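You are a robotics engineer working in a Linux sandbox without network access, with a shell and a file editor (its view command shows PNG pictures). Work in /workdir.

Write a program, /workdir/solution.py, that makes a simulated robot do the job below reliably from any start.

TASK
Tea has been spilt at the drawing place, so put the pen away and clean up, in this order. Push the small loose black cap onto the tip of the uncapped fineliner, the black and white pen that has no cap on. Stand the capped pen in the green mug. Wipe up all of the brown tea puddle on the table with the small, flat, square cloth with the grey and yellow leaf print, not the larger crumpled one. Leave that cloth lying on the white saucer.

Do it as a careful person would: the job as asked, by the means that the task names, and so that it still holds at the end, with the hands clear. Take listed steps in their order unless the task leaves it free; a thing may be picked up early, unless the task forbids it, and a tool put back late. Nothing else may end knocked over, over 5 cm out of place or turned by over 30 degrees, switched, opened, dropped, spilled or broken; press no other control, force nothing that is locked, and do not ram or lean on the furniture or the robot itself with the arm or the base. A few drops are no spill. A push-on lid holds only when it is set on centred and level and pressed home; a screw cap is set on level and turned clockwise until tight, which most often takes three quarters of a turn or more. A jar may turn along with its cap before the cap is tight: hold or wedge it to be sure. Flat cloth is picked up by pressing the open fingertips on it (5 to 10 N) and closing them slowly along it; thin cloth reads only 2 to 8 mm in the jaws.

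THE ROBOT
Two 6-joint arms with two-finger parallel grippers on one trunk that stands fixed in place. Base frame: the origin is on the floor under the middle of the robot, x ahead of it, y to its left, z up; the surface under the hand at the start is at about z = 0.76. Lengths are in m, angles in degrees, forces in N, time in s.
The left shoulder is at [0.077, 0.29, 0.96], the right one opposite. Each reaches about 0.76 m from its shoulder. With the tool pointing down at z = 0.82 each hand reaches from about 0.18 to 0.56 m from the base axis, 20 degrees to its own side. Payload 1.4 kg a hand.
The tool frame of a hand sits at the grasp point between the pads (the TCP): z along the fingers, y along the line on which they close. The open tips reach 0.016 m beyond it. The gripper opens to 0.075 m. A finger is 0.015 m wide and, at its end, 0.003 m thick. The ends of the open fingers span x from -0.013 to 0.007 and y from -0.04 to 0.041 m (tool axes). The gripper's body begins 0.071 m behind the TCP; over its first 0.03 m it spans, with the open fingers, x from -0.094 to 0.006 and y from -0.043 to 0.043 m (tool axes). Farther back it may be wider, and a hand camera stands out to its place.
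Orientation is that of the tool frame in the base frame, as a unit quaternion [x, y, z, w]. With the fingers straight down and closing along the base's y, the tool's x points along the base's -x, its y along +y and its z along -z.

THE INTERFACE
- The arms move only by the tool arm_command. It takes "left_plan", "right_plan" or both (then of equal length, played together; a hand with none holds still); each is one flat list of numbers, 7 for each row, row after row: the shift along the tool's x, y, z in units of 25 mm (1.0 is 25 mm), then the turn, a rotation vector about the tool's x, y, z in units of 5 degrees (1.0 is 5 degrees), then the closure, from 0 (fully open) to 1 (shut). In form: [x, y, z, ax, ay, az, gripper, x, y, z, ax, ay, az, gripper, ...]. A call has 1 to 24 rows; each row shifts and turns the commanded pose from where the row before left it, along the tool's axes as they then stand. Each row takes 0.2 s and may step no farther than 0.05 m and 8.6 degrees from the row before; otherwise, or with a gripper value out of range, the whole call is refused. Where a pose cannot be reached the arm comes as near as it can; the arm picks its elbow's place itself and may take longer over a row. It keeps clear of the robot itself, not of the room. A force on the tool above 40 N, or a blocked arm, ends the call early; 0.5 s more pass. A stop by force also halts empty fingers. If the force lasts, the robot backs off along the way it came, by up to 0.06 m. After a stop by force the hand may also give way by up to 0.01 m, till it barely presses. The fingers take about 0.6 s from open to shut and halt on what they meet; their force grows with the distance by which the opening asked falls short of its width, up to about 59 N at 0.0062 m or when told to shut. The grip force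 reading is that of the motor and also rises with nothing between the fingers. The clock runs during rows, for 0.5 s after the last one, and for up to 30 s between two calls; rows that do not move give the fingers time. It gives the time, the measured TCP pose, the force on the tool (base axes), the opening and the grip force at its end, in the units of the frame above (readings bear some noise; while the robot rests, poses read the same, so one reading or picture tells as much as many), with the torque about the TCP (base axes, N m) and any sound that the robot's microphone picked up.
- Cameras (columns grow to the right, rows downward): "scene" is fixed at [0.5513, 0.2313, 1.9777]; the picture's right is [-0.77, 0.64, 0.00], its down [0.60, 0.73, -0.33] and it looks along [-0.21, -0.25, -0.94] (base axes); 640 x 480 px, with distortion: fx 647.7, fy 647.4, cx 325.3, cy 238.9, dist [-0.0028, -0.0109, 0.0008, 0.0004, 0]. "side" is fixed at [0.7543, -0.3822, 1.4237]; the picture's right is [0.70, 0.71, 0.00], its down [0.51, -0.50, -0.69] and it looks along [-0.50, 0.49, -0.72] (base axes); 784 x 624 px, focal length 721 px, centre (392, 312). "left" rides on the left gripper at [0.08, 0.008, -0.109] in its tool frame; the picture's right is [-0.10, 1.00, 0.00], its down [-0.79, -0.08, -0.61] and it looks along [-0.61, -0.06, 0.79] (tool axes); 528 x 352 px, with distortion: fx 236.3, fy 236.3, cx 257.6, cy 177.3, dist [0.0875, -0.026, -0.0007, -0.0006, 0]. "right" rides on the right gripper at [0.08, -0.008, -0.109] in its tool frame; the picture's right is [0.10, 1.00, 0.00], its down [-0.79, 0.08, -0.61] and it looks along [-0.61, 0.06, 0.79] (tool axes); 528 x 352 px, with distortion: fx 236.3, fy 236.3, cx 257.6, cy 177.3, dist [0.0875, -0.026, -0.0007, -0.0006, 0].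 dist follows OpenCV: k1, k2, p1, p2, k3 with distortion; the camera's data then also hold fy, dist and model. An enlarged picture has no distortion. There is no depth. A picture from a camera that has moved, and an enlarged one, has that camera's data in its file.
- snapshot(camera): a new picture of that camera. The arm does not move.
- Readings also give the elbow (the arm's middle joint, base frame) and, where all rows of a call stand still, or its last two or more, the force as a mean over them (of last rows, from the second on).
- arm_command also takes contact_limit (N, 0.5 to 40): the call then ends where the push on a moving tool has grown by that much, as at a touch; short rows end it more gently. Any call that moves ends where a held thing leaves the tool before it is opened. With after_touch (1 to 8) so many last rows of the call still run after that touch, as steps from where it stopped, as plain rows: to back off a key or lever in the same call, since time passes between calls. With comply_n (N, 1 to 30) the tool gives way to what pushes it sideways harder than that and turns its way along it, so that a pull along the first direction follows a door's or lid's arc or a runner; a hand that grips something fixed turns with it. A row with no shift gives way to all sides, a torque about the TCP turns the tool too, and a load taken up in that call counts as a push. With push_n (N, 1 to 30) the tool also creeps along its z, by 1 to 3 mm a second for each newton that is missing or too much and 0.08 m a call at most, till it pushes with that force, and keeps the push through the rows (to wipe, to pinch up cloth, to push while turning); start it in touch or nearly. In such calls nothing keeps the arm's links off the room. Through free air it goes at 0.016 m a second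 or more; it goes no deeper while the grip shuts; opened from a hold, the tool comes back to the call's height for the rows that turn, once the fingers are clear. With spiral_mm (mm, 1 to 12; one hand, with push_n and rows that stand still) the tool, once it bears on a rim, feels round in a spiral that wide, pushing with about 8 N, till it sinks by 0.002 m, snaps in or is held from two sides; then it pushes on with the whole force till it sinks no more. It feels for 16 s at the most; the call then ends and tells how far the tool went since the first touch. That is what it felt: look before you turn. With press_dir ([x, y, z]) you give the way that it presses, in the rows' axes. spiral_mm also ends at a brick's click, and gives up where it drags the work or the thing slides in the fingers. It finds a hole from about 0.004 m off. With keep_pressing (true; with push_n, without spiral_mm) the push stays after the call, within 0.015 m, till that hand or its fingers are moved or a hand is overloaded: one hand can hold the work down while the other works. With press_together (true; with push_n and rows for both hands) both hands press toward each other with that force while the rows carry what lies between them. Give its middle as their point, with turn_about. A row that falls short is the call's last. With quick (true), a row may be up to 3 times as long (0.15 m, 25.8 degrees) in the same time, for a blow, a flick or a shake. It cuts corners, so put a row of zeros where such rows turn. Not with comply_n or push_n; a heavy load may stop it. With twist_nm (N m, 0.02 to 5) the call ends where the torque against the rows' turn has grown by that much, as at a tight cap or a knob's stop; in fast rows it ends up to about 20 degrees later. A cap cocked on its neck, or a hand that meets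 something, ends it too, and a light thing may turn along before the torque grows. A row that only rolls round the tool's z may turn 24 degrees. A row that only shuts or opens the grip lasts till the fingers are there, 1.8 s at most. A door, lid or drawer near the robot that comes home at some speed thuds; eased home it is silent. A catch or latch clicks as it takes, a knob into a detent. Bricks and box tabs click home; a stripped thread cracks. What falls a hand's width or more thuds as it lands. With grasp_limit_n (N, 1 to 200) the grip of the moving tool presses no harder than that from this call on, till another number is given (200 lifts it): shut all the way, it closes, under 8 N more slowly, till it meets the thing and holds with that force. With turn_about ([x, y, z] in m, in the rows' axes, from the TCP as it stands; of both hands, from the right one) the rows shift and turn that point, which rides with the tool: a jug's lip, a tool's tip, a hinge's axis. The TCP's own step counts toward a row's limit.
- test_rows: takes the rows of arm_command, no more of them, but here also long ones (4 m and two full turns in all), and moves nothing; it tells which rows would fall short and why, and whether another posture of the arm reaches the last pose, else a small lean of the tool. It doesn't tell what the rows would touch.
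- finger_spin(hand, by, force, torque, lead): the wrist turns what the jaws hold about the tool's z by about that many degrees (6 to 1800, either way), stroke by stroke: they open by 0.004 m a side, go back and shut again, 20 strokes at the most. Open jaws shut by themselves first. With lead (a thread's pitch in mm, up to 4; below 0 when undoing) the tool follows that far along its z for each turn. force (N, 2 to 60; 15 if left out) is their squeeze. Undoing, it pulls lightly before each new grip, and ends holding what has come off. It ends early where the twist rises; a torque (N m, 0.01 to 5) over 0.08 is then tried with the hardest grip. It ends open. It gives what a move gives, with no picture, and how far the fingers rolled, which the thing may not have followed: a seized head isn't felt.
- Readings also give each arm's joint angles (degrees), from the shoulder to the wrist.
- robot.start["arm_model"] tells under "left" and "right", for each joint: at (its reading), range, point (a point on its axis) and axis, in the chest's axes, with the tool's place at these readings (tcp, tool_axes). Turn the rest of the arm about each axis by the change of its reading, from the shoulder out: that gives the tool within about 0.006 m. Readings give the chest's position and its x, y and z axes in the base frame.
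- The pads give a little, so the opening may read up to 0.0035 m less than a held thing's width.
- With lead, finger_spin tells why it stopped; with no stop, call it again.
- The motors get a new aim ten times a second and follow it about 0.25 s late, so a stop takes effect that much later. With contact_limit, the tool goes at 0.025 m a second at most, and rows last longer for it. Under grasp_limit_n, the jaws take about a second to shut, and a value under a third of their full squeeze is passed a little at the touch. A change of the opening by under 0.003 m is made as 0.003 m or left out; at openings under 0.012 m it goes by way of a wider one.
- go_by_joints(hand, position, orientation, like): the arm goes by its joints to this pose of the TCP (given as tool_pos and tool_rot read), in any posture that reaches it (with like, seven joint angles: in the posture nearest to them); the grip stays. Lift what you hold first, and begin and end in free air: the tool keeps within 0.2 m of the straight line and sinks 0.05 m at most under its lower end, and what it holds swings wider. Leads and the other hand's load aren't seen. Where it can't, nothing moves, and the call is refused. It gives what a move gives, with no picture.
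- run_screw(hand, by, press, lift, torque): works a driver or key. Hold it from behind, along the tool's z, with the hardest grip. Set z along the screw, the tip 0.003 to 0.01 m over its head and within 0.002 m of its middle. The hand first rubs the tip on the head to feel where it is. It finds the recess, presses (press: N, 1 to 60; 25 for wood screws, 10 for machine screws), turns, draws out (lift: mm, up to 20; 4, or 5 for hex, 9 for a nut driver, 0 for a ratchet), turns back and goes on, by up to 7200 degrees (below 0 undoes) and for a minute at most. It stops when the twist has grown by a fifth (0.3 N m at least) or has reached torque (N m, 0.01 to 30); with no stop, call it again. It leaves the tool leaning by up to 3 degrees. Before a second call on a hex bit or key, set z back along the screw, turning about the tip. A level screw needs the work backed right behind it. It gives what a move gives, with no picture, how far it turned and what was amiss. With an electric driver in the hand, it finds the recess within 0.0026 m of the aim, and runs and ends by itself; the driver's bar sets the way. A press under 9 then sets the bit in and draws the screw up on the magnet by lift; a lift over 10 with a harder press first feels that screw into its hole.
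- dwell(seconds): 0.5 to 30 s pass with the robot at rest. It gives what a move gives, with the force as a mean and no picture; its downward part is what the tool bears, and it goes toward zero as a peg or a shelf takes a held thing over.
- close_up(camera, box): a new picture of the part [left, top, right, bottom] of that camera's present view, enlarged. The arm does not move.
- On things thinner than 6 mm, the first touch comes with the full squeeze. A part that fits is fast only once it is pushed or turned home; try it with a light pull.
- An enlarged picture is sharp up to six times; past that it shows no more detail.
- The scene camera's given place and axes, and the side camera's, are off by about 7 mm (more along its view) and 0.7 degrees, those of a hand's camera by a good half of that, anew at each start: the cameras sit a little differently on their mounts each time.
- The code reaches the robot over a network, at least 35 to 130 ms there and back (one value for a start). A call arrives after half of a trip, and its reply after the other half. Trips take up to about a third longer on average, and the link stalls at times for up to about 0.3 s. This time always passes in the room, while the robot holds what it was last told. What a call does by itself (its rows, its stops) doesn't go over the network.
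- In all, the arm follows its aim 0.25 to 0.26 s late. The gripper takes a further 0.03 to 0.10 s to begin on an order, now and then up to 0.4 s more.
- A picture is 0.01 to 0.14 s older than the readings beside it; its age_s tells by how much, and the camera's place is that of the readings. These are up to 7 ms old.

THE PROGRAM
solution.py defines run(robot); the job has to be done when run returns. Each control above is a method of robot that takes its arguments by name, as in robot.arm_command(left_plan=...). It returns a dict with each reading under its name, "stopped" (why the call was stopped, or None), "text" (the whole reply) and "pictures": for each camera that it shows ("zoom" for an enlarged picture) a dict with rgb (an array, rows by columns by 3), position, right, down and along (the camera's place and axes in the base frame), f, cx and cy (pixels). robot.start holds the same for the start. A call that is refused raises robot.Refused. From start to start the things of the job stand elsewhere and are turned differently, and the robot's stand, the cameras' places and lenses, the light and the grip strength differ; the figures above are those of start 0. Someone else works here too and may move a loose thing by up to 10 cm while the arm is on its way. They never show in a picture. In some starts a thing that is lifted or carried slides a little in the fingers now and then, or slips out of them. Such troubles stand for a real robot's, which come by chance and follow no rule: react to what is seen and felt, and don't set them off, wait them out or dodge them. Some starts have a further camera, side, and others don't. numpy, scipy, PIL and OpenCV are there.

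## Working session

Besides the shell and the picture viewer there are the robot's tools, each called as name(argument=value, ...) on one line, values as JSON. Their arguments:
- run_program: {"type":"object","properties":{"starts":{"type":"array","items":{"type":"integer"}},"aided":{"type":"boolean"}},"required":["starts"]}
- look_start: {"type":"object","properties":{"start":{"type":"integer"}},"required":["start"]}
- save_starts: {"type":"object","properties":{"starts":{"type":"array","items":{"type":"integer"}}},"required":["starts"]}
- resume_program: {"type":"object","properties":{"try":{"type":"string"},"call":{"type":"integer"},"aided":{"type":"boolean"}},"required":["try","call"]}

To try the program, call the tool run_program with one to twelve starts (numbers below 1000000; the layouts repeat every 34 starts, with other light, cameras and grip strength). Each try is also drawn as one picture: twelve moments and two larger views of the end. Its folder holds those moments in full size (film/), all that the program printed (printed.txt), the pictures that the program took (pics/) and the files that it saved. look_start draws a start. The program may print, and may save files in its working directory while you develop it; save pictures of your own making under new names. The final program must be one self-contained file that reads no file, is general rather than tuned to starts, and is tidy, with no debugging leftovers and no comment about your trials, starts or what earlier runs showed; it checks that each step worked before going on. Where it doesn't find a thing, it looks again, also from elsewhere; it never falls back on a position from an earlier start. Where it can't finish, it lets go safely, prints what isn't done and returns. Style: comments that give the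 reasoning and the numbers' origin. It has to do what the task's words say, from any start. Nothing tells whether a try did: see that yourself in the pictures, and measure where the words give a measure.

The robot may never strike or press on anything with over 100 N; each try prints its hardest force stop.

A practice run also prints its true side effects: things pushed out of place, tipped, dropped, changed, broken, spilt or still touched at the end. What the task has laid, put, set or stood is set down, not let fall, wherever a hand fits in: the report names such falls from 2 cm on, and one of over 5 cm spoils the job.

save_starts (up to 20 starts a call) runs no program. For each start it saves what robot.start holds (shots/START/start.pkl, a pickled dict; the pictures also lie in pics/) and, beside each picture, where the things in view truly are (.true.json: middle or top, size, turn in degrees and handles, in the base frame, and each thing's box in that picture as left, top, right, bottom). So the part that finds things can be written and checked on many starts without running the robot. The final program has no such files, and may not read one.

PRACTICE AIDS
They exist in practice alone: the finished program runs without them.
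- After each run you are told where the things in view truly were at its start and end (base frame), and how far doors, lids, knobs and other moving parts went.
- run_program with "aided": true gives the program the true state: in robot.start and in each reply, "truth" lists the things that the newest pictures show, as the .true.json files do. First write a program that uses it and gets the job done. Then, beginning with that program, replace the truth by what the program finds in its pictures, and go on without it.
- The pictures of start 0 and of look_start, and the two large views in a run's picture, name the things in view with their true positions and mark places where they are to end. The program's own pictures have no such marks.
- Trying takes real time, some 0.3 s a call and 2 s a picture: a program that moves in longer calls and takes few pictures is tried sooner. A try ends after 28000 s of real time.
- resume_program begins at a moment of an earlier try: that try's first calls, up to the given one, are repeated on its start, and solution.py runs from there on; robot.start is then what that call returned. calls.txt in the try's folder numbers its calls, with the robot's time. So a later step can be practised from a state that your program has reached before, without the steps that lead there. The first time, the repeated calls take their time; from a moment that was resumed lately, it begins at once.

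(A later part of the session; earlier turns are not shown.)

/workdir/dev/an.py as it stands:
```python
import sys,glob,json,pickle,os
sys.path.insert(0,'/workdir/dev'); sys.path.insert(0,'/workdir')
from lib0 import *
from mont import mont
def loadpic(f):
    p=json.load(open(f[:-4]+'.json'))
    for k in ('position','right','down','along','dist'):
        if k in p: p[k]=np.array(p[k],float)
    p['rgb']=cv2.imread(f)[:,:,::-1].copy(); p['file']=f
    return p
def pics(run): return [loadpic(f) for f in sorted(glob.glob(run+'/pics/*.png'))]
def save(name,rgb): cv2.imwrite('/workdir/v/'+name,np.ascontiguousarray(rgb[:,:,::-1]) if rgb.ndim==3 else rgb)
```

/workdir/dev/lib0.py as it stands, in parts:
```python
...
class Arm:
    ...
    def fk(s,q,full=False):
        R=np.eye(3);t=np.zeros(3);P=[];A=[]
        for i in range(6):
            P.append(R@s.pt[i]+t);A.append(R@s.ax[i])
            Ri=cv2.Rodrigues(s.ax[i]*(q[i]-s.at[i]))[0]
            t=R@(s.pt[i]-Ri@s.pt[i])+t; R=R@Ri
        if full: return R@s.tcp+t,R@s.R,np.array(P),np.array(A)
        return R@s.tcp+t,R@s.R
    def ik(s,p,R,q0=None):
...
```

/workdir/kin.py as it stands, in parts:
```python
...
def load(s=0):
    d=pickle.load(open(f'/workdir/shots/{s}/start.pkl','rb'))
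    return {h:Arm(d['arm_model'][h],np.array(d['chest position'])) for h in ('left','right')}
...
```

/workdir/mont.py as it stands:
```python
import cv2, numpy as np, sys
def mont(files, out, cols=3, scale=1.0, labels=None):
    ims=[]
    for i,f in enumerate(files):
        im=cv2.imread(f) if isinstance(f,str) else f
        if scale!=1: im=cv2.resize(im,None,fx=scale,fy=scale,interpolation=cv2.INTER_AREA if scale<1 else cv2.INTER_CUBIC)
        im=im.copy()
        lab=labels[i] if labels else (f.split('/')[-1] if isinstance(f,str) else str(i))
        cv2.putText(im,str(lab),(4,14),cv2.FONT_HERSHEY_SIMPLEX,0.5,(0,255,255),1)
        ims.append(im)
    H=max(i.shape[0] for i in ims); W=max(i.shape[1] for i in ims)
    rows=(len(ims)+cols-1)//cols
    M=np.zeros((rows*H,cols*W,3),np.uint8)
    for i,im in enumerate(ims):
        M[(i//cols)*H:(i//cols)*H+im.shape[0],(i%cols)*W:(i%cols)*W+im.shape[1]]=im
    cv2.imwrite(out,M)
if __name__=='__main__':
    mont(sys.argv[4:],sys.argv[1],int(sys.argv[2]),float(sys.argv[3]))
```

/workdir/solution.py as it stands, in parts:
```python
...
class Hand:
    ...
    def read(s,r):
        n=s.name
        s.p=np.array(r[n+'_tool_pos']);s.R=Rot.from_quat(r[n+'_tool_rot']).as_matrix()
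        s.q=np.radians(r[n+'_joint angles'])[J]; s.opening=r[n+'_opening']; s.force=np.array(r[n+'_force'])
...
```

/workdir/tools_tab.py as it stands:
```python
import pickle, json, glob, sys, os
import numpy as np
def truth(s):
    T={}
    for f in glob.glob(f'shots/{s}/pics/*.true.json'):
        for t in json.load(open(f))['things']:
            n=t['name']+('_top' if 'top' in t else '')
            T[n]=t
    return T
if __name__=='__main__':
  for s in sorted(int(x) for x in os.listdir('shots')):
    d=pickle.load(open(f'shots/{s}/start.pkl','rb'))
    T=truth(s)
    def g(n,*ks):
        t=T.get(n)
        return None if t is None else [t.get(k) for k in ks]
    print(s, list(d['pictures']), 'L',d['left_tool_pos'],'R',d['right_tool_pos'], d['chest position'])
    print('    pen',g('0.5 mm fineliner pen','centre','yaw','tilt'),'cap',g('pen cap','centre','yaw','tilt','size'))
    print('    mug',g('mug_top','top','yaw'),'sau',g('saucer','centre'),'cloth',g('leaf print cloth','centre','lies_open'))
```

View /workdir/v/a.png

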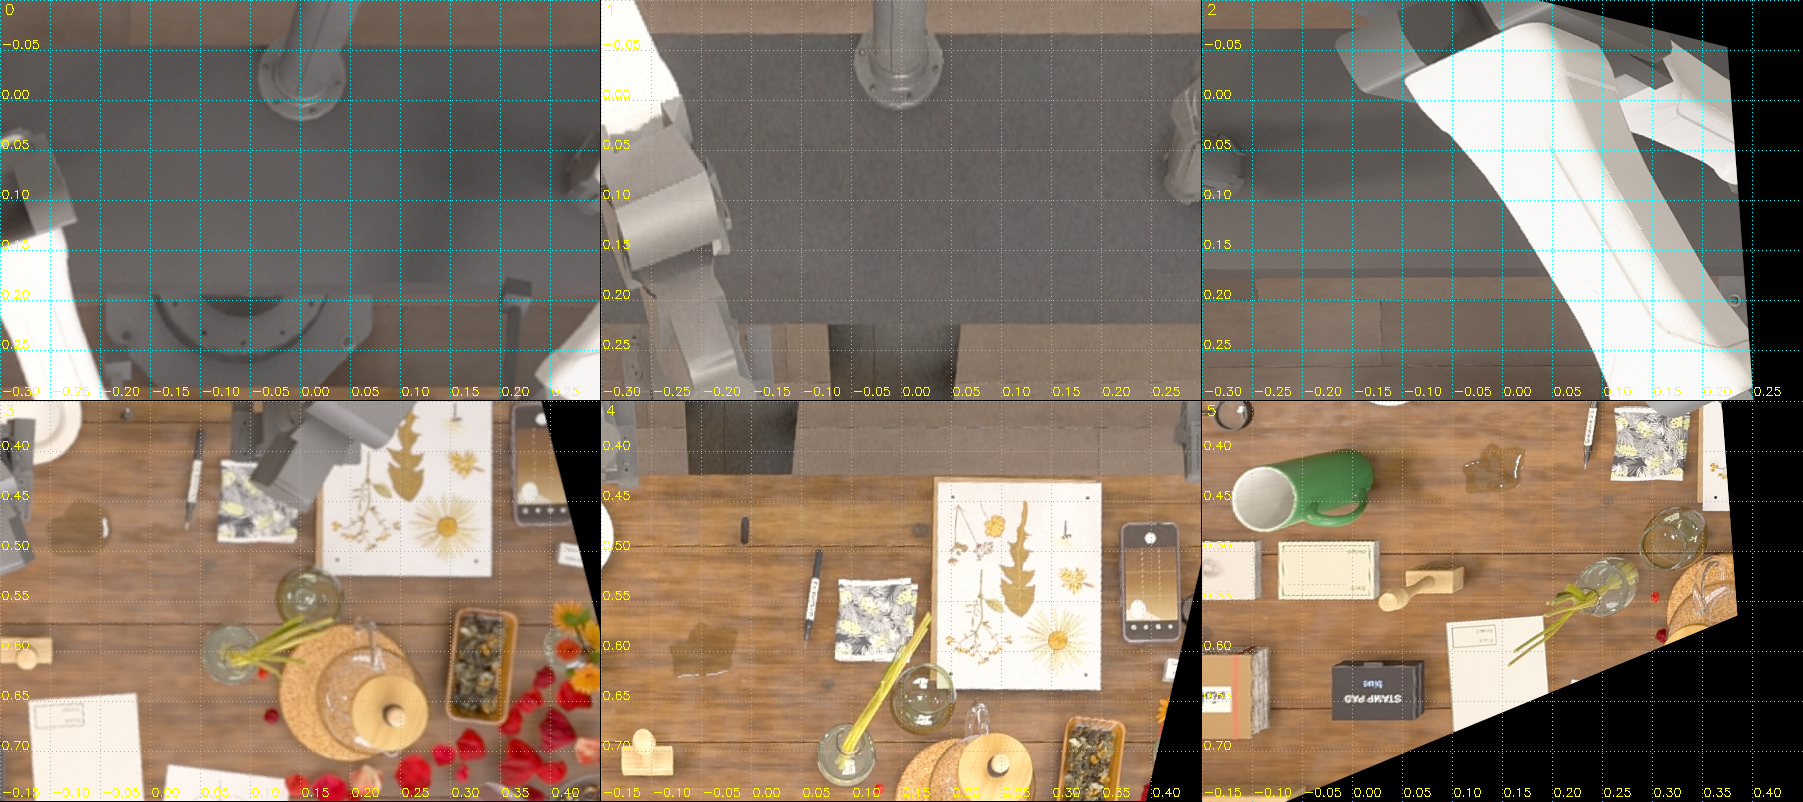

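```bash
cd /workdir
cat > dev/search.py <<'E'
from an import *
def rots(v):
    return Rot.from_rotvec(v.reshape(-1,3)).as_matrix().reshape(v.shape[:-1]+(3,3))
class BArm(Arm):
    def bfk(s,q):
        n=len(q);R=np.tile(np.eye(3),(n,1,1));t=np.zeros((n,3));P=[];A=[]
        for i in range(6):
            P.append(R@s.pt[i]+t);A.append(R@s.ax[i])
            Ri=rots((q[:,i]-s.at[i])[:,None]*s.ax[i])
            t=np.einsum('nij,nj->ni',R,s.pt[i]-Ri@s.pt[i])+t;R=R@Ri
        return R@s.tcp+t,R@s.R,np.stack(P,1),np.stack(A,1)
    def bik(s,p,R,q0):
        q=np.tile(q0,(len(p),1)).astype(float)
        for it in range(25):
            pp,RR,P,A=s.bfk(q)
            e=np.c_[p-pp,0.2*Rot.from_matrix(R@RR.transpose(0,2,1)).as_rotvec()]
            Jm=np.concatenate([np.cross(A,pp[:,None]-P),0.2*A],2).transpose(0,2,1)
            dq=np.einsum('nji,nj->ni',Jm,np.linalg.solve(Jm@Jm.transpose(0,2,1)+1e-5*np.eye(6),e[...,None])[...,0])
            dq*=np.minimum(1,0.5/(np.abs(dq).max(1,keepdims=True)+1e-9))
            q=np.clip(q+dq,s.rng[:,0],s.rng[:,1])
        return q,np.linalg.norm(e,axis=1)
HS=np.array([(-.012,0,-.012,.018),(-.025,0,-.035,.028),(-.06,0,-.05,.025)]+[(x,y,-.07,.022) for x in(-.08,-.045,-.01) for y in(-.028,0,.028)]+[(-.043,0,-.11,.033),(-.043,0,-.15,.035),(.02,0,-.12,.01),(.05,0,-.12,.012),(.08,0,-.12,.02)])
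def spheres(arm,q):
    p,R,P,A=arm.bfk(q)
    C=p[:,None]+np.einsum('nij,kj->nki',R,HS[:,:3])
    ex=[P[:,4],(P[:,4]+P[:,3])/2]+[P[:,3]+(P[:,2]-P[:,3])*t for t in np.linspace(0,1,6)]
    return np.concatenate([C,np.stack(ex,1)],1),np.r_[HS[:,3],[.045]*8]
def frame(d,ref):
    e=ref-d*(ref*d).sum(-1,keepdims=True);e/=np.linalg.norm(e,axis=-1,keepdims=True)
    return np.stack([d,e,np.cross(d,e)],-1)
if __name__=='__main__':
  st=pickle.load(open('shots/0/start.pkl','rb'));ch=np.array(st['chest position'])
  AL,AR=BArm(st['arm_model']['left'],ch),BArm(st['arm_model']['right'],ch)
  al,tau=np.radians(float(sys.argv[1])),np.radians(float(sys.argv[2])); Z=float(sys.argv[3])
  pd=np.array([-np.cos(al),0,np.sin(al)]);ptip=np.array([-.003,0,.01])+0.07*pd
  cd=np.array([np.sin(tau),0,np.cos(tau)]);cm=np.array([-.001,0,.012])+0.018*cd
  G=np.array([(x,y,Z,ps,be) for x in(.37,.41) for y in(-.02,.04) for ps in range(-170,-60,15) for be in range(0,91,15)])
  ps,be=np.radians(G[:,3]),np.radians(np.minimum(G[:,4],88))
  a=np.c_[np.cos(ps)*np.cos(be),np.sin(ps)*np.cos(be),np.sin(be)]
  hor=np.c_[-np.sin(ps),np.cos(ps),0*ps]
  def cands(arm,d,pt,sign,rolls):
    out=[]
    for r in rolls:
        y=np.einsum('nij,nj->ni',rots(a*np.radians(r)),hor*sign)
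        R=frame(a*sign,y)@frame(d,np.array([0,1.,0])).T
        p=G[:,:3]-R@pt
        q,e=arm.bik(p,R,arm.at)
        marg=np.degrees(np.minimum(q-arm.rng[:,0],arm.rng[:,1]-q))[:,:].min(1)
        C,rad=spheres(arm,q)
        clear=(C[...,2]-rad).min(1)-0.76
        pl=np.linalg.norm(np.maximum(np.abs(C-[0.06,0,0.84])-[0.125,0.5,0.033],0),axis=2)-rad
        out.append(dict(ok=(e<1e-3)&(marg>8)&(clear>0.025)&(pl.min(1)>0.02),C=C,rad=rad,R=R,p=p,q=q,clear=clear,r=r,marg=marg))
    return out
  Ls=cands(AL,pd,ptip,1,range(-60,61,20));Rs=cands(AR,cd,cm,-1,range(-140,141,20))
  def vis(c,cam,ts):
    m=np.full(len(G),9.)
    for t in ts:
        X=G[:,:3]+a*t;d=cam-X;d/=np.linalg.norm(d,axis=1,keepdims=True)
        w=c['C'][:,1:]-X[:,None];l=np.maximum((w*d[:,None]).sum(2),0)
        m=np.minimum(m,(np.linalg.norm(w-l[...,None]*d[:,None],axis=2)-c['rad'][1:]).min(1))
    return m
  for s in (0,2,5,11,15,26,30,25):
    cam=pickle.load(open(f'shots/{s}/start.pkl','rb'))['pictures']['scene']['position']
    best=[]
    vl=[vis(l,cam,(0.012,-0.04)) for l in Ls];vr=[vis(r,cam,(0.012,-0.04)) for r in Rs]
    for l,v1 in zip(Ls,vl):
      for r,v2 in zip(Rs,vr):
        ok=l['ok']&r['ok']
        if not ok.any():continue
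        hh=(np.linalg.norm(l['C'][:,:,None]-r['C'][:,None],axis=3)-l['rad'][:,None]-r['rad']).min((1,2))
        rc=r['p']+r['R']@[.08,-.008,-.109];d1=G[:,:3]-rc;d2=G[:,:3]-cam
        n1=np.cross(d1,a);n2=np.cross(d2,a);n1/=np.linalg.norm(n1,axis=1,keepdims=True);s2=np.linalg.norm(n2,axis=1)/np.linalg.norm(d2,axis=1);n2/=np.linalg.norm(n2,axis=1,keepdims=True)
        ang=np.degrees(np.arccos(np.abs((n1*n2).sum(1))));dip=np.degrees(np.arcsin(-d1[:,2]/np.linalg.norm(d1,axis=1)))
        sc=np.minimum(np.minimum(v1,v2),0.02)/0.02*2+np.minimum(ang,60)/60+np.minimum(dip,30)/30+np.minimum(s2,0.8)-abs(l['r'])/200
        for i in np.where(ok&(hh>0.02))[0]: best.append((sc[i],G[i],l['r'],r['r'],v1[i],v2[i],ang[i],dip[i],hh[i],l['clear'][i],r['clear'][i],np.degrees(l['q'][i]).round(),np.degrees(r['q'][i]).round()))
    best.sort(key=lambda b:-b[0])
    print(s,cam.round(2),len(best))
    for b in best[:2]: print('   %.2f %s lr %d rr %d vis %.3f %.3f ang %.0f dip %.0f hh %.3f clr %.3f %.3f'%b[:11],b[11],b[12])
E
python3 dev/search.py 15 20 0.86
```

```text
0 [0.55 0.23 1.98] 1241
   4.60 [  0.37  -0.02   0.86 -80.    30.  ] lr 40 rr -120 vis 0.021 0.028 ang 76 dip 38 hh 0.063 clr 0.057 0.098 [ 50.  18. 151. -48. 104. -32.] [ 19.  22. 126.  -1.  48.  62.]
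   4.60 [  0.37  -0.02   0.86 -65.    30.  ] lr 40 rr -120 vis 0.022 0.027 ang 78 dip 38 hh 0.063 clr 0.057 0.098 [ 59.  19. 146. -37. 124. -17.] [ 18.  31. 108.  22.  41.  41.]
2 [ 0.51 -0.21  2.04] 1241
   4.70 [   0.37   -0.02    0.86 -110.     30.  ] lr 20 rr -120 vis 0.021 0.021 ang 76 dip 38 hh 0.062 clr 0.068 0.098 [ 27.  22. 125.   1.  51. -68.] [ 28.   9. 148. -28.  75.  95.]
   4.70 [   0.41   -0.02    0.86 -125.     30.  ] lr 20 rr -120 vis 0.020 0.022 ang 75 dip 38 hh 0.062 clr 0.068 0.098 [ 23.  38.  97.  31.  43. -93.] [ 33.  12. 145. -29.  90. 107.]
5 [0.32 0.43 2.15] 1241
   4.48 [  0.41  -0.02   0.86 -65.    15.  ] lr 60 rr -120 vis 0.020 0.031 ang 68 dip 29 hh 0.063 clr 0.071 0.064 [ 61.  30. 131. -28. 144. -29.] [13. 45. 97. 22. 25. 41.]
   4.48 [  0.41   0.04   0.86 -65.    15.  ] lr 60 rr -120 vis 0.020 0.031 ang 67 dip 29 hh 0.063 clr 0.071 0.064 [ 55.  24. 145. -41. 139. -35.] [21. 46. 96.  8. 28. 57.]
11 [0.59 0.01 1.68] 1241
   4.70 [  0.37  -0.02   0.86 -80.    30.  ] lr 20 rr -140 vis 0.020 0.025 ang 62 dip 53 hh 0.063 clr 0.068 0.093 [ 39.  13. 143. -24.  79. -33.] [ 19.  23. 121.  11.  50.  76.]
   4.70 [  0.37  -0.02   0.86 -65.    30.  ] lr 20 rr -140 vis 0.021 0.023 ang 62 dip 53 hh 0.063 clr 0.068 0.093 [ 48.  12. 145. -25.  97. -17.] [ 19.  32. 104.  32.  45.  55.]
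15 [ 0.11 -0.06  2.08] 1241
   4.54 [  0.37  -0.02   0.86 -95.    30.  ] lr -20 rr -120 vis 0.020 0.024 ang 50 dip 38 hh 0.062 clr 0.068 0.098 [ 24.  44.  85.  59.  41. -77.] [ 22.  15. 139. -18.  59.  80.]
   4.53 [  0.37   0.04   0.86 -95.    30.  ] lr -20 rr -120 vis 0.021 0.023 ang 50 dip 38 hh 0.062 clr 0.068 0.098 [ 17.  42.  89.  65.  43. -88.] [ 32.  19. 133. -20.  66.  87.]
26 [0.01 0.17 1.72] 1241
   4.44 [  0.37   0.04   0.86 -95.    30.  ] lr -20 rr -100 vis 0.020 0.028 ang 59 dip 24 hh 0.061 clr 0.068 0.104 [ 17.  42.  89.  65.  43. -88.] [ 32.  20. 137. -32.  65.  71.]
   4.43 [  0.41   0.04   0.86 -95.    30.  ] lr -20 rr -100 vis 0.020 0.028 ang 57 dip 24 hh 0.061 clr 0.068 0.104 [ 15.  51.  73.  74.  43. -90.] [ 28.  26. 127. -27.  62.  69.]
30 [ 0.45 -0.4   1.97] 1241
   4.68 [   0.37    0.04    0.86 -110.     15.  ] lr 20 rr -120 vis 0.021 0.022 ang 77 dip 29 hh 0.062 clr 0.086 0.064 [ 24.  14. 125.  17.  62. -80.] [ 36.  27. 149. -62.  76. 107.]
   4.68 [  0.37   0.04   0.86 -95.    15.  ] lr 20 rr -120 vis 0.020 0.021 ang 71 dip 29 hh 0.062 clr 0.086 0.064 [ 28.   8. 134.   7.  71. -62.] [ 29.  30. 141. -51.  56.  96.]
25 [0.68 0.08 2.03] 1241
   4.70 [  0.37  -0.02   0.86 -65.    30.  ] lr 20 rr -140 vis 0.021 0.024 ang 62 dip 53 hh 0.063 clr 0.068 0.093 [ 48.  12. 145. -25.  97. -17.] [ 19.  32. 104.  32.  45.  55.]
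   4.70 [  0.37   0.04   0.86 -80.    30.  ] lr 20 rr -140 vis 0.020 0.025 ang 61 dip 53 hh 0.063 clr 0.068 0.093 [ 29.   6. 150. -23.  71. -40.] [ 28.  26. 117.   6.  55.  85.]
```

```bash
cd /workdir; python3 - <<'E'
import sys; sys.path.insert(0,'/workdir/dev')
from an import *
np.set_printoptions(precision=2,suppress=True,linewidth=200)
for s in (0,1,12):
    st=pickle.load(open(f'shots/{s}/start.pkl','rb'))
    log=pickle.load(open(f'runs/006_start{s}/log.pkl','rb'))
    A=Arm(st['arm_model']['right'],np.array(st['chest position']))
    T=[];D=[]
    for e in log:
        if e['name']=='arm_command':
            r=e['r']; q=np.radians(r['right_joint angles'])[J]
            qc,_=A.ik(*e['cmd']['right'],q)
            p,R,P,Ax=A.fk(q,True)
            tau=np.cross(Ax,p-P)@np.array(r['right_force'])+Ax@np.array(r['right_wrist_torque'])
            T.append(tau);D.append(qc-q)
    T=np.array(T);D=np.array(D)
    for j in range(6):
        k=np.polyfit(D[:,j],T[:,j],1); print(s,j,k,'resid',np.std(T[:,j]-np.polyval(k,D[:,j])).round(2),'max',np.abs(T[:,j]).max().round(2),end=' | ' if j%3<2 else '\n')
E
```

```text
0 0 [-31.27  -0.07] resid 0.17 max 0.41 | 0 1 [-0.26  0.15] resid 0.5 max 1.25 | 0 2 [-93.33   0.29] resid 1.16 max 3.05
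0 3 [-12.4    0.08] resid 0.98 max 2.4 | 0 4 [ 7.51 -0.01] resid 0.08 max 0.17 | 0 5 [-7.32 -0.01] resid 0.05 max 0.13
1 0 [-49.4    0.02] resid 0.23 max 0.63 | 1 1 [32.58  0.03] resid 0.42 max 0.95 | 1 2 [-170.31   -0.28] resid 0.52 max 2.49
1 3 [120.41  -0.26] resid 0.81 max 1.77 | 1 4 [12.7  -0.02] resid 0.11 max 0.27 | 1 5 [-14.51   0.01] resid 0.06 max 0.16
12 0 [-4.64 -0.02] resid 0.15 max 0.26 | 12 1 [19.59  0.17] resid 0.49 max 1.27 | 12 2 [-144.98   -0.04] resid 0.91 max 2.7
12 3 [41.76 -0.14] resid 1.03 max 2.04 | 12 4 [-4.35 -0.  ] resid 0.07 max 0.15 | 12 5 [-10.5   -0.02] resid 0.05 max 0.17
```

```bash
cd /workdir; mkdir -p src; cat > src/a_base.py <<'E'
"""Cap the fineliner, stand it in the mug, wipe up the tea and leave the cloth on the saucer.

The arms' readings are off by centimetres and degrees, far more than a 10 mm cap allows.  So the
scene camera first draws a map of the table top.  A hand's camera finds its own true pose by
matching the wood grain to that map, and all fine work is measured in pictures.
Lengths are in metres, forces in newtons, and angles in radians unless they are named degrees.
"""
import itertools

import cv2
import numpy as np
from scipy.optimize import least_squares
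from scipy.spatial.transform import Rotation

TABLE_Z = 0.76                          # given with the task
WORK_AREA = (0.16, 0.72, -0.52, 0.42)   # x and y limits: what the two hands can reach of the table
UP = np.array([0.0, 0.0, 1.0])

# Sizes of the things, measured in enlarged pictures.
ROD_RADIUS = 0.005                      # of the pen's barrel and of its cap
PEN_LENGTH = 0.120
PEN_LABEL = (0.0295, 0.0775)            # the white label, counted from the tip
PEN_SHOULDER = 0.0205                   # where the barrel begins, counted from the tip
CAP_LENGTH = 0.038
MUG_RADIUS, MUG_HEIGHT, MUG_FLOOR = 0.039, 0.095, 0.007
SAUCER_RADIUS, SAUCER_HEIGHT = 0.060, 0.017
CLOTH_SIDE, CLOTH_HEIGHT = 0.098, 0.005


class Trouble(Exception):
    """A step could not be done."""


# ---------------------------------------------------------------------------------- geometry

def unit(v):
    v = np.asarray(v, float)
    return v / np.linalg.norm(v, axis=-1, keepdims=True)


def turn(rotvec):
    """Rotation matrix (or matrices) of a rotation vector."""
    return Rotation.from_rotvec(rotvec).as_matrix()


def rotvec_of(matrix):
    return Rotation.from_matrix(matrix).as_rotvec()


def level(heading):
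    """Horizontal unit vector."""
    return np.array([np.cos(heading), np.sin(heading), 0.0])


def heading_of(v):
    return np.arctan2(v[1], v[0])


def on_table(xy, height=0.0):
    return np.array([xy[0], xy[1], TABLE_Z + height])


def angle_between(a, b):
    return np.arctan2(np.linalg.norm(np.cross(a, b)), np.dot(a, b))


def swing(a, b):
    """The shortest rotation that takes direction a to direction b."""
    axis = np.cross(a, b)
    size = np.linalg.norm(axis)
    return np.eye(3) if size < 1e-9 else turn(axis / size * angle_between(a, b))


def basis(first, second):
    """Right-handed axes (as columns): along `first`, then as near to `second` as can be."""
    first = unit(first)
    second = unit(second - first * np.sum(first * second, axis=-1, keepdims=True))
    return np.stack([first, second, np.cross(first, second)], axis=-1)


def pointing_down(heading, lean_degrees=0.0):
    """Tool axes with the fingers down and leaning forward, the camera behind them."""
    ahead = level(heading)
    side = np.cross(UP, ahead)
    return turn(-side * np.radians(lean_degrees)) @ np.column_stack([-ahead, side, -UP])


# ---------------------------------------------------------------------------------- pictures

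def blur(image, sigma):
    return cv2.GaussianBlur(image, (0, 0), sigma)


def blur_within(image, mask, sigma):
    """Local mean over the pixels of `mask` alone."""
    weight = mask.astype(np.float32)
    if image.ndim == 3:
        return blur(image * weight[..., None], sigma) / (blur(weight, sigma)[..., None] + 1e-6)
    return blur(image * weight, sigma) / (blur(weight, sigma) + 1e-6)


def morph(mask, operation, size):
    disc = cv2.getStructuringElement(cv2.MORPH_ELLIPSE, (size, size))
    return cv2.morphologyEx(mask.astype(np.uint8), operation, disc) > 0


def ramp(values, zero, one):
    return np.clip((values - zero) / (one - zero), 0, 1).astype(np.float32)


def blobs(mask, least):
    """The connected parts of a mask that have at least so many pixels, largest first."""
    count, labels, stats, _ = cv2.connectedComponentsWithStats(mask.astype(np.uint8))
    order = sorted(range(1, count), key=lambda k: -stats[k, cv2.CC_STAT_AREA])
    return [labels == k for k in order if stats[k, cv2.CC_STAT_AREA] >= least]


class View:
    """A picture with its camera.  The pose can be corrected after the picture was taken."""

    def __init__(self, picture):
        self.rgb = np.asarray(picture["rgb"])
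        self.position = np.array(picture["position"], float)
        axes = np.column_stack([picture["right"], picture["down"], picture["along"]])
        self.axes = Rotation.from_matrix(axes).as_matrix()
        self.focal = np.array([picture["f"], picture.get("fy", picture["f"])], float)
        self.centre = np.array([picture["cx"], picture["cy"]], float) - 0.5   # as array indices
        self.dist = np.array(picture.get("dist", np.zeros(5)), float)
        self.hidden = None              # pixels that show the camera's own gripper

    @property
    def size(self):
        return np.array(self.rgb.shape[1::-1])

    def project(self, points):
        local = (np.asarray(points) - self.position) @ self.axes
        flat = local[..., :2] / np.maximum(local[..., 2:], 1e-3)
        if self.dist.any():
            k1, k2, p1, p2, _ = self.dist
            x, y = flat[..., 0], flat[..., 1]
            r2 = np.minimum(x * x + y * y, 2.5)     # the polynomial folds back beyond the corners
            gain = 1 + k1 * r2 + k2 * r2 * r2
            flat = np.stack([x * gain + 2 * p1 * x * y + p2 * (r2 + 2 * x * x),
                             y * gain + p1 * (r2 + 2 * y * y) + 2 * p2 * x * y], axis=-1)
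        return flat * self.focal + self.centre

    def sample(self, points):
        """Colours at a 2-d grid of points in space, and which of them the camera sees."""
        pixels = np.clip(self.project(points), -10, 10000).astype(np.float32)
        seen = np.all((pixels >= 0) & (pixels <= self.size - 1), axis=-1)
        seen &= (points - self.position) @ self.axes[:, 2] > 0.02
        if self.hidden is not None:
            seen &= cv2.remap(self.hidden.astype(np.uint8), pixels, None, cv2.INTER_NEAREST) == 0
        colours = cv2.remap(self.rgb.astype(np.float32), pixels, None, cv2.INTER_LINEAR,
                            borderMode=cv2.BORDER_REPLICATE)
        return colours, seen

    def pixel_size(self, point):
        return np.linalg.norm(point - self.position) / self.focal[0]


class Plan:
    """A view redrawn from straight above on a level plane; rows run along x, columns along y."""

    def __init__(self, view, area=WORK_AREA, height=0.0, step=0.001):
        self.view, self.step, self.origin = view, step, np.array([area[0], area[2]])
        x, y = np.meshgrid(np.arange(area[0], area[1], step), np.arange(area[2], area[3], step),
                           indexing="ij")
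        self.points = np.dstack([x, y, np.full(x.shape, TABLE_Z + height)])
        self.rgb, self.seen = view.sample(self.points)
        offset = self.points - view.position
        stretch = np.sum(offset ** 2, axis=2) / np.abs(offset[..., 2]) / view.focal[0]
        self.seen &= stretch < 0.006    # a pixel that covers more than 6 mm shows nothing of use
        red, green, blue = np.log(self.rgb + 8).transpose(2, 0, 1)
        self.light = np.log(self.rgb.mean(axis=2) + 8)
        self.warmth, self.redness, self.yellowness = red - blue, red - green, green - blue
        brown = (self.warmth > 0.14) & (self.redness > 0.05) & (self.rgb.mean(axis=2) < 215)
        self.wood = morph(morph(brown, cv2.MORPH_CLOSE, 5), cv2.MORPH_ERODE, 5) & self.seen

    def xy(self, row, column):
        return self.origin + np.array([row, column], float) * self.step

    def index(self, points):
        return (np.asarray(points)[..., :2] - self.origin) / self.step

    def wood_level(self, channel, spread=0.02):
        """What the channel reads on the bare wood round each pixel."""
        if not self.wood.any():
            return np.full(channel.shape, channel.mean(), np.float32)
        small = [cv2.resize(a, None, fx=0.25, fy=0.25, interpolation=cv2.INTER_AREA)
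                 for a in (channel * self.wood, self.wood.astype(np.float32))]
        total, weight = (blur(a, spread / self.step / 4) for a in small)
        local = (total + 0.01 * np.median(channel[self.wood])) / (weight + 0.01)
        return cv2.resize(local.astype(np.float32), channel.shape[::-1])

    def blackness(self):
        """1 on black plastic: darker than the wood and, unlike shadows and knots, not brown."""
        darker = ramp(self.wood_level(self.light) - self.light, -0.05, 0.35)
        greyer = ramp(self.warmth / np.maximum(self.wood_level(self.warmth), 0.1), 0.8, 0.5)
        return darker * greyer * self.seen

    def whiteness(self):
        lighter = ramp(self.light - self.wood_level(self.light), 0.1, 0.5)
        greyer = ramp(self.warmth / np.maximum(self.wood_level(self.warmth), 0.1), 0.8, 0.5)
        return lighter * greyer * self.seen

    def grain(self):
        """The wood's pattern at 1 to 6 mm, of even contrast whatever the light and the glare."""
        detail = blur_within(self.light, self.wood, 1.2) - blur_within(self.light, self.wood, 6)
        contrast = np.sqrt(blur_within(detail * detail, self.wood, 6) + 0.012 ** 2)
        return (detail / contrast * self.wood).astype(np.float32)


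def area_round(point, reach):
    return (point[0] - reach, point[0] + reach, point[1] - reach, point[1] + reach)
E
cat > src/c_find.py <<'E'


# ---------------------------------------------------------------------------------- finding things

class Rod:
    """The pen or its cap.  `front` is the pen's tip or the cap's mouth; `axis` points out there."""

    def __init__(self, front, axis, length):
        self.front, self.axis, self.length = np.array(front, float), unit(axis), length

    def at(self, back):
        """The point of the axis so far behind the front."""
        return self.front - np.multiply.outer(back, self.axis)

    @property
    def middle(self):
        return self.at(self.length / 2)

    def moved(self, rotation, shift):
        return Rod(rotation @ self.front + shift, rotation @ self.axis, self.length)


def stripe(heading, start, end, half_width, reach, step):
    """A square stencil that is 1 on a stripe along `heading` through its middle."""
    x, y = np.mgrid[-reach:reach + 1, -reach:reach + 1] * step
    along = x * np.cos(heading) + y * np.sin(heading)
    across = np.abs(y * np.cos(heading) - x * np.sin(heading))
    return ramp(np.minimum(np.minimum(along - start, end - along), half_width - across),
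                -step / 2, step / 2)


def cover(feature, stencil):
    """The mean of a feature under the stencil, for each place of the stencil."""
    return cv2.filter2D(feature, -1, stencil / stencil.sum(), borderType=cv2.BORDER_CONSTANT)


def best_place(score):
    place = np.unravel_index(np.argmax(score), score.shape)
    return float(score[place]), place


def find_pen(view, area=WORK_AREA):
    """The uncapped pen lying on the table: a white label between a long and a short black end."""
    plan = Plan(view, area, ROD_RADIUS, 0.0015)
    black, white, wood = plan.blackness(), plan.whiteness(), plan.wood.astype(np.float32)
    label = np.mean(PEN_LABEL)
    best = (0.0, None, None)
    for heading in np.radians(np.arange(0, 360, 5)):
        def part(first, last, half_width):
            return stripe(heading, label - last, label - first, half_width, 48, plan.step)
        flanks = part(0.0, PEN_LENGTH, 0.014) - part(0.0, PEN_LENGTH, 0.009)
        score = (cover(white, part(PEN_LABEL[0] + 0.002, PEN_LABEL[1] - 0.002, 0.003))
                 * cover(black, part(PEN_LABEL[1] + 0.003, PEN_LENGTH - 0.003, 0.003))
                 * cover(black, part(0.014, PEN_LABEL[0] - 0.002, 0.003))
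                 * cover(wood, flanks))
        value, place = best_place(score)
        if value > best[0]:
            best = (value, place, heading)
    value, place, heading = best
    DEBUG['pen'] = value
    if value < 0.06:
        return None
    axis = level(heading)
    return Rod(on_table(plan.xy(*place), ROD_RADIUS) + axis * label, axis, PEN_LENGTH)


def outline_stencil(plan, rod, grow, reach):
    """The rod's outline as the plan's camera sees it, round the place of the rod's middle."""
    side = basis(rod.axis, UP + [0.01, 0.0, 0.0])
    ring = np.array([side @ [0, np.cos(a), np.sin(a)] for a in np.arange(0, 2 * np.pi, 0.4)])
    corners = np.vstack([rod.front + ring * ROD_RADIUS, rod.at(rod.length) + ring * ROD_RADIUS])
    rays = corners - plan.view.position
    spots = plan.view.position + rays * ((plan.points[0, 0, 2] - plan.view.position[2]) / rays[:, 2:])
    hull = cv2.convexHull(((spots - rod.middle)[:, 1::-1] / plan.step + reach).astype(np.float32))
    stencil = np.zeros((2 * reach + 1, 2 * reach + 1), np.uint8)
    cv2.fillConvexPoly(stencil, np.round(hull * 16).astype(np.int32), 1, shift=4)
    operation = cv2.MORPH_DILATE if grow > 0 else cv2.MORPH_ERODE
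    return morph(stencil, operation, 2 * round(abs(grow) / plan.step) + 1).astype(np.float32)


def find_cap(view, area=WORK_AREA):
    """The cap, standing or lying on the table: a black spot of its outline with wood all round."""
    plan = Plan(view, area, ROD_RADIUS)
    black = plan.blackness()
    not_wood = np.maximum(black, ramp(plan.warmth / plan.wood_level(plan.warmth), 0.7, 0.4)) * plan.seen
    best = (0.0, None)
    for spot in blobs(morph(black > 0.4, cv2.MORPH_OPEN, 5), 35):
        if spot.sum() > 1500:
            continue
        rows, columns = np.nonzero(spot)
        xy = plan.xy(rows.mean(), columns.mean())
        longest = np.linalg.eigh(np.cov(rows, columns))[1][:, 1]
        for height, axis in ((CAP_LENGTH / 2, -UP), (ROD_RADIUS, np.append(longest, 0.0))):
            ray = on_table(xy, ROD_RADIUS) - view.position
            middle = view.position + ray * (TABLE_Z + height - view.position[2]) / ray[2]
            cap = Rod(middle + axis * CAP_LENGTH / 2, axis, CAP_LENGTH)
            score, shift = cap_likeness(plan, cap, black, not_wood)
            DEBUG.setdefault('caps', []).append((round(score, 2), (cap.middle + shift).round(3)))
            if score > best[0]:
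                best = (score, cap.moved(np.eye(3), shift))
    return best[1] if best[0] > 0.4 else None


def cap_likeness(plan, cap, black, not_wood):
    """How well the cap's outline fits within 4 mm of where it is guessed, and the best shift."""
    reach, slack = 80, 4
    inside = outline_stencil(plan, cap, -0.001, reach)
    around = outline_stencil(plan, cap, 0.008, reach) - outline_stencil(plan, cap, 0.002, reach)
    if not inside.any():
        return 0.0, np.zeros(3)
    row, column = plan.index(cap.middle)
    size = 2 * (reach + slack) + 1

    def mean_under(feature, stencil):
        patch = cv2.getRectSubPix(feature, (size, size), (float(column), float(row)))
        return cv2.matchTemplate(patch, stencil / stencil.sum(), cv2.TM_CCORR)
    score, place = best_place(mean_under(black, inside) - 1.5 * mean_under(not_wood, around))
    return score, np.append(np.subtract(place, slack) * plan.step, 0.0)


def ring(inner, outer, step):
    reach = int(outer / step) + 2
    radius = np.hypot(*np.mgrid[-reach:reach + 1, -reach:reach + 1]) * step
    return ramp(np.minimum(radius - inner, outer - radius), -step / 2, step / 2)


def greenness(plan):
    """1 on the mug's glaze; leaves and stalks are yellower."""
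    return ramp(-plan.redness, 0.15, 0.4) * ramp(plan.yellowness, 0.1, 0.3) * plan.seen


def find_mug(view, area=WORK_AREA):
    """The middle of the mug's foot.  At the rim's height its pale inside shows as a disc."""
    plan = Plan(view, area, MUG_HEIGHT)
    green = greenness(plan)
    pale = ramp(np.abs(plan.redness), 0.3, 0.18) * ramp(plan.warmth, 0.6, 0.4) * plan.seen
    pale *= ramp(plan.light - plan.wood_level(plan.light), -0.5, -0.2)
    near_green = ramp(cover(green, ring(MUG_RADIUS - 0.002, MUG_RADIUS + 0.03, plan.step)), 0.005, 0.04)
    edge = (cover(pale, ring(MUG_RADIUS - 0.008, MUG_RADIUS - 0.003, plan.step))
            - cover(pale, ring(MUG_RADIUS, MUG_RADIUS + 0.005, plan.step)))
    score, place = best_place(edge * near_green * cover(pale, ring(-1, MUG_RADIUS - 0.004, plan.step)))
    DEBUG['mug'] = score
    return on_table(plan.xy(*place)) if score > 0.3 else None


def find_saucer(view, area=WORK_AREA):
    """The middle of the saucer's foot: a white disc whose edge is round nearly all the way."""
    plan = Plan(view, area, SAUCER_HEIGHT, 0.0015)
    white = plan.whiteness()
    edge = (cover(white, ring(SAUCER_RADIUS - 0.006, SAUCER_RADIUS - 0.001, plan.step))
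            - cover(white, ring(SAUCER_RADIUS + 0.001, SAUCER_RADIUS + 0.006, plan.step)))
    score, place = best_place(edge * cover(white, ring(-1, SAUCER_RADIUS - 0.004, plan.step)))
    DEBUG['saucer'] = score
    return on_table(plan.xy(*place)) if score > 0.55 else None
E
cat > dev/build.py <<'E'
import glob,sys
def source(extra=()):
    s=''.join(open(f).read() for f in sorted(glob.glob('/workdir/src/*.py')))
    return s+'\nDEBUG={}\n'+''.join('\n'+open('/workdir/dev/'+e).read() for e in extra)
def module():
    import types
    m=types.ModuleType('sol'); open('/tmp/sol_mod.py','w').write(source())
    exec(compile(source(),'/tmp/sol_mod.py','exec'),m.__dict__); return m
if __name__=='__main__':
    open('/workdir/solution.py','w').write(source(sys.argv[1:]))
E
cat > dev/t3.py <<'E'
from an import *
import build; S=build.module()
from tools_tab import truth
np.set_printoptions(precision=0,suppress=True,linewidth=200)
for s in range(0,40):
    T=truth(s); line=f'{s:2d} '
    for c in sys.argv[1:]:
        v=S.View(loadpic(f'shots/{s}/pics/000_{c}.png')); S.DEBUG.clear(); t=time.time()
        pen=S.find_pen(v);cap=S.find_cap(v);mug=S.find_mug(v);sau=S.find_saucer(v)
        def e(x,n,k='centre'): return '   -   ' if x is None else ('%3.0f %3.0f'%tuple((x[:2]-T[n][k][:2])*1000) if n in T else '   ?   ')
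        caps=sorted([c[0] for c in S.DEBUG.get('caps',[])],reverse=True)[:3]
        line+=f"| pen {e(pen and pen.middle,'0.5 mm fineliner pen')} {S.DEBUG['pen']:.2f} cap {e(cap and cap.middle,'pen cap')} {cap and int(cap.axis[2])} {caps} mug {e(mug,'mug_top','top')} {S.DEBUG['mug']:.2f} sau {e(sau,'saucer')} {S.DEBUG['saucer']:.2f} {time.time()-t:.1f}s"
    print(line)
E
python3 dev/t3.py scene
```

```text
 0 | pen  -7   3 0.15 cap    -    None [0.34, 0.23, 0.05] mug  -5  -1 0.74 sau  -5   2 0.89 3.1s
 1 | pen  -6  -6 0.08 cap  -3  -8 -1 [0.48, 0.34, 0.21] mug    ?    0.66 sau    -    0.38 2.8s
 2 | pen -12 -11 0.14 cap -147 183 0 [0.52, 0.52, 0.24] mug  -8 -14 0.57 sau -10 -14 0.93 2.8s
 3 | pen  -6   5 0.31 cap -182 299 0 [0.64, 0.28, 0.27] mug  -5   2 0.61 sau  -7   4 0.84 2.8s
 4 | pen  17   2 0.38 cap  53  92 0 [0.48, 0.45, 0.31] mug  18   3 0.50 sau  19   3 0.56 3.0s
 5 | pen   6  16 0.12 cap  10  15 -1 [0.55, 0.37, 0.27] mug    ?    0.57 sau   8  20 0.74 2.7s
 6 | pen -18  -3 0.29 cap -14  -4 -1 [0.81, 0.32, 0.22] mug -14  -8 0.59 sau -15  -4 0.67 2.5s
 7 | pen   1  -1 0.26 cap  39  91 -1 [0.63, 0.63, 0.54] mug   3   2 0.85 sau   6   2 0.99 2.6s
 8 | pen  -8  -3 0.35 cap  32  87 0 [0.49, 0.42, 0.36] mug  -5  -4 0.52 sau    -    0.46 2.5s
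 9 | pen -12   9 0.21 cap    -    None [0.32, 0.2, 0.19] mug  -8  13 0.74 sau    -    0.52 2.6s
10 | pen   3  -3 0.11 cap 125 -327 -1 [0.47, 0.44, 0.41] mug    ?    0.62 sau    -    0.21 2.7s
11 | pen  -6 -17 0.35 cap   0 -19 -1 [0.72, 0.5, 0.35] mug   0 -20 0.48 sau   1 -19 0.98 2.7s
12 | pen  10  10 0.43 cap  15   8 -1 [0.55, 0.53, 0.31] mug  16   7 0.50 sau    -    0.30 2.8s
13 | pen  -3  15 0.43 cap  36 107 0 [0.65, 0.63, 0.34] mug  -2  11 0.67 sau  -3  14 0.96 2.7s
14 | pen   1  -9 0.20 cap    -    None [0.32, 0.31, 0.29] mug   5 -10 0.71 sau    -    0.51 2.6s
15 | pen  -8 140 0.12 cap    -    None [0.22, 0.17, 0.07] mug    -    0.00 sau    -    0.34 2.7s
16 | pen -21  -9 0.25 cap   8  83 -1 [0.68, 0.62, 0.53] mug -16  -9 0.67 sau -18  -9 0.94 2.7s
17 | pen -17 -12 0.13 cap -13 -13 -1 [0.6, 0.46, 0.43] mug    ?    0.76 sau -15 -12 0.95 2.5s
18 | pen   1  -0 0.19 cap   4  -2 -1 [0.68, 0.58, 0.37] mug   4  -1 0.83 sau   5   1 0.96 2.5s
19 | pen -10  12 0.14 cap  -6  12 -1 [0.67, 0.35, 0.29] mug  -9  16 0.60 sau  -9  15 0.71 2.6s
20 | pen  -5  -2 0.33 cap  -2  -2 -1 [0.57, 0.47, 0.46] mug  -2  -3 0.64 sau    -    0.21 2.6s
21 | pen   5   6 0.17 cap  -5 222 -1 [0.41, 0.19, -0.02] mug   1   5 0.82 sau   5   7 0.82 2.7s
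22 | pen -25  -8 0.12 cap    -    None [0.1, 0.06, -0.07] mug -22 -12 0.63 sau    -    0.27 2.7s
23 | pen   3   0 0.24 cap   8   0 -1 [0.68, 0.58, 0.4] mug    ?    0.80 sau   5   3 0.98 2.7s
24 | pen   2  -9 0.15 cap    ?    -1 [0.59, 0.35, 0.32] mug   6 -20 0.49 sau   5 -17 0.64 2.6s
25 | pen  -9   8 0.41 cap  29  97 -1 [0.69, 0.58, 0.56] mug  -2   4 0.74 sau    -    0.29 2.5s
26 | pen -70 -334 0.17 cap    -    None [0.33, 0.3, 0.27] mug -13  -0 0.54 sau -14   2 0.60 2.5s
27 | pen  17  -0 0.20 cap    -    None [0.38, 0.27, 0.2] mug  11  -2 0.58 sau    -    0.49 2.4s
28 | pen   1  -6 0.23 cap    -    None [0.24, 0.2, 0.13] mug   4  -8 0.62 sau    -    0.54 2.6s
29 | pen  24  -5 0.12 cap  12 215 -1 [0.4, 0.33, 0.33] mug    ?    0.70 sau    -    0.37 2.4s
30 | pen  -9 -11 0.22 cap    -    None [0.38, 0.36, 0.1] mug    -    0.28 sau  -1 -13 0.94 2.4s
31 | pen  92 -367 0.13 cap  -6  -3 -1 [0.52, 0.34, 0.24] mug -34  18 0.34 sau  -5  -0 0.92 2.6s
32 | pen  -7  -5 0.25 cap  21 -108 -1 [0.54, 0.42, 0.4] mug  -8  -6 0.41 sau    -    0.19 2.5s
33 | pen -12  10 0.22 cap    -    None [0.27, 0.17, 0.14] mug  -9   8 0.49 sau  -6   5 0.65 2.5s
34 | pen   6  11 0.49 cap   9  10 -1 [0.68, 0.58, 0.49] mug   8   8 0.62 sau    -    0.48 2.5s
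35 | pen -21   7 0.39 cap  19  96 0 [0.51, 0.37, 0.29] mug -11   5 0.56 sau -13   2 0.76 2.5s
36 | pen  -4  -2 0.34 cap -140 242 0 [0.44, 0.4, 0.18] mug   1  -1 0.60 sau   3   0 0.99 2.5s
37 | pen  -6  -6 0.09 cap  37 -436 0 [0.58, 0.52, 0.39] mug  -7  -3 0.57 sau    -    0.35 2.5s
38 | pen -188  60 0.14 cap    ?    -1 [0.55, 0.42, 0.36] mug    ?    0.88 sau -15   7 0.98 2.6s
39 | pen  -3   9 0.11 cap 126 -316 -1 [0.42, 0.32, 0.26] mug    ?    0.61 sau  -6  12 0.63 2.6s
```

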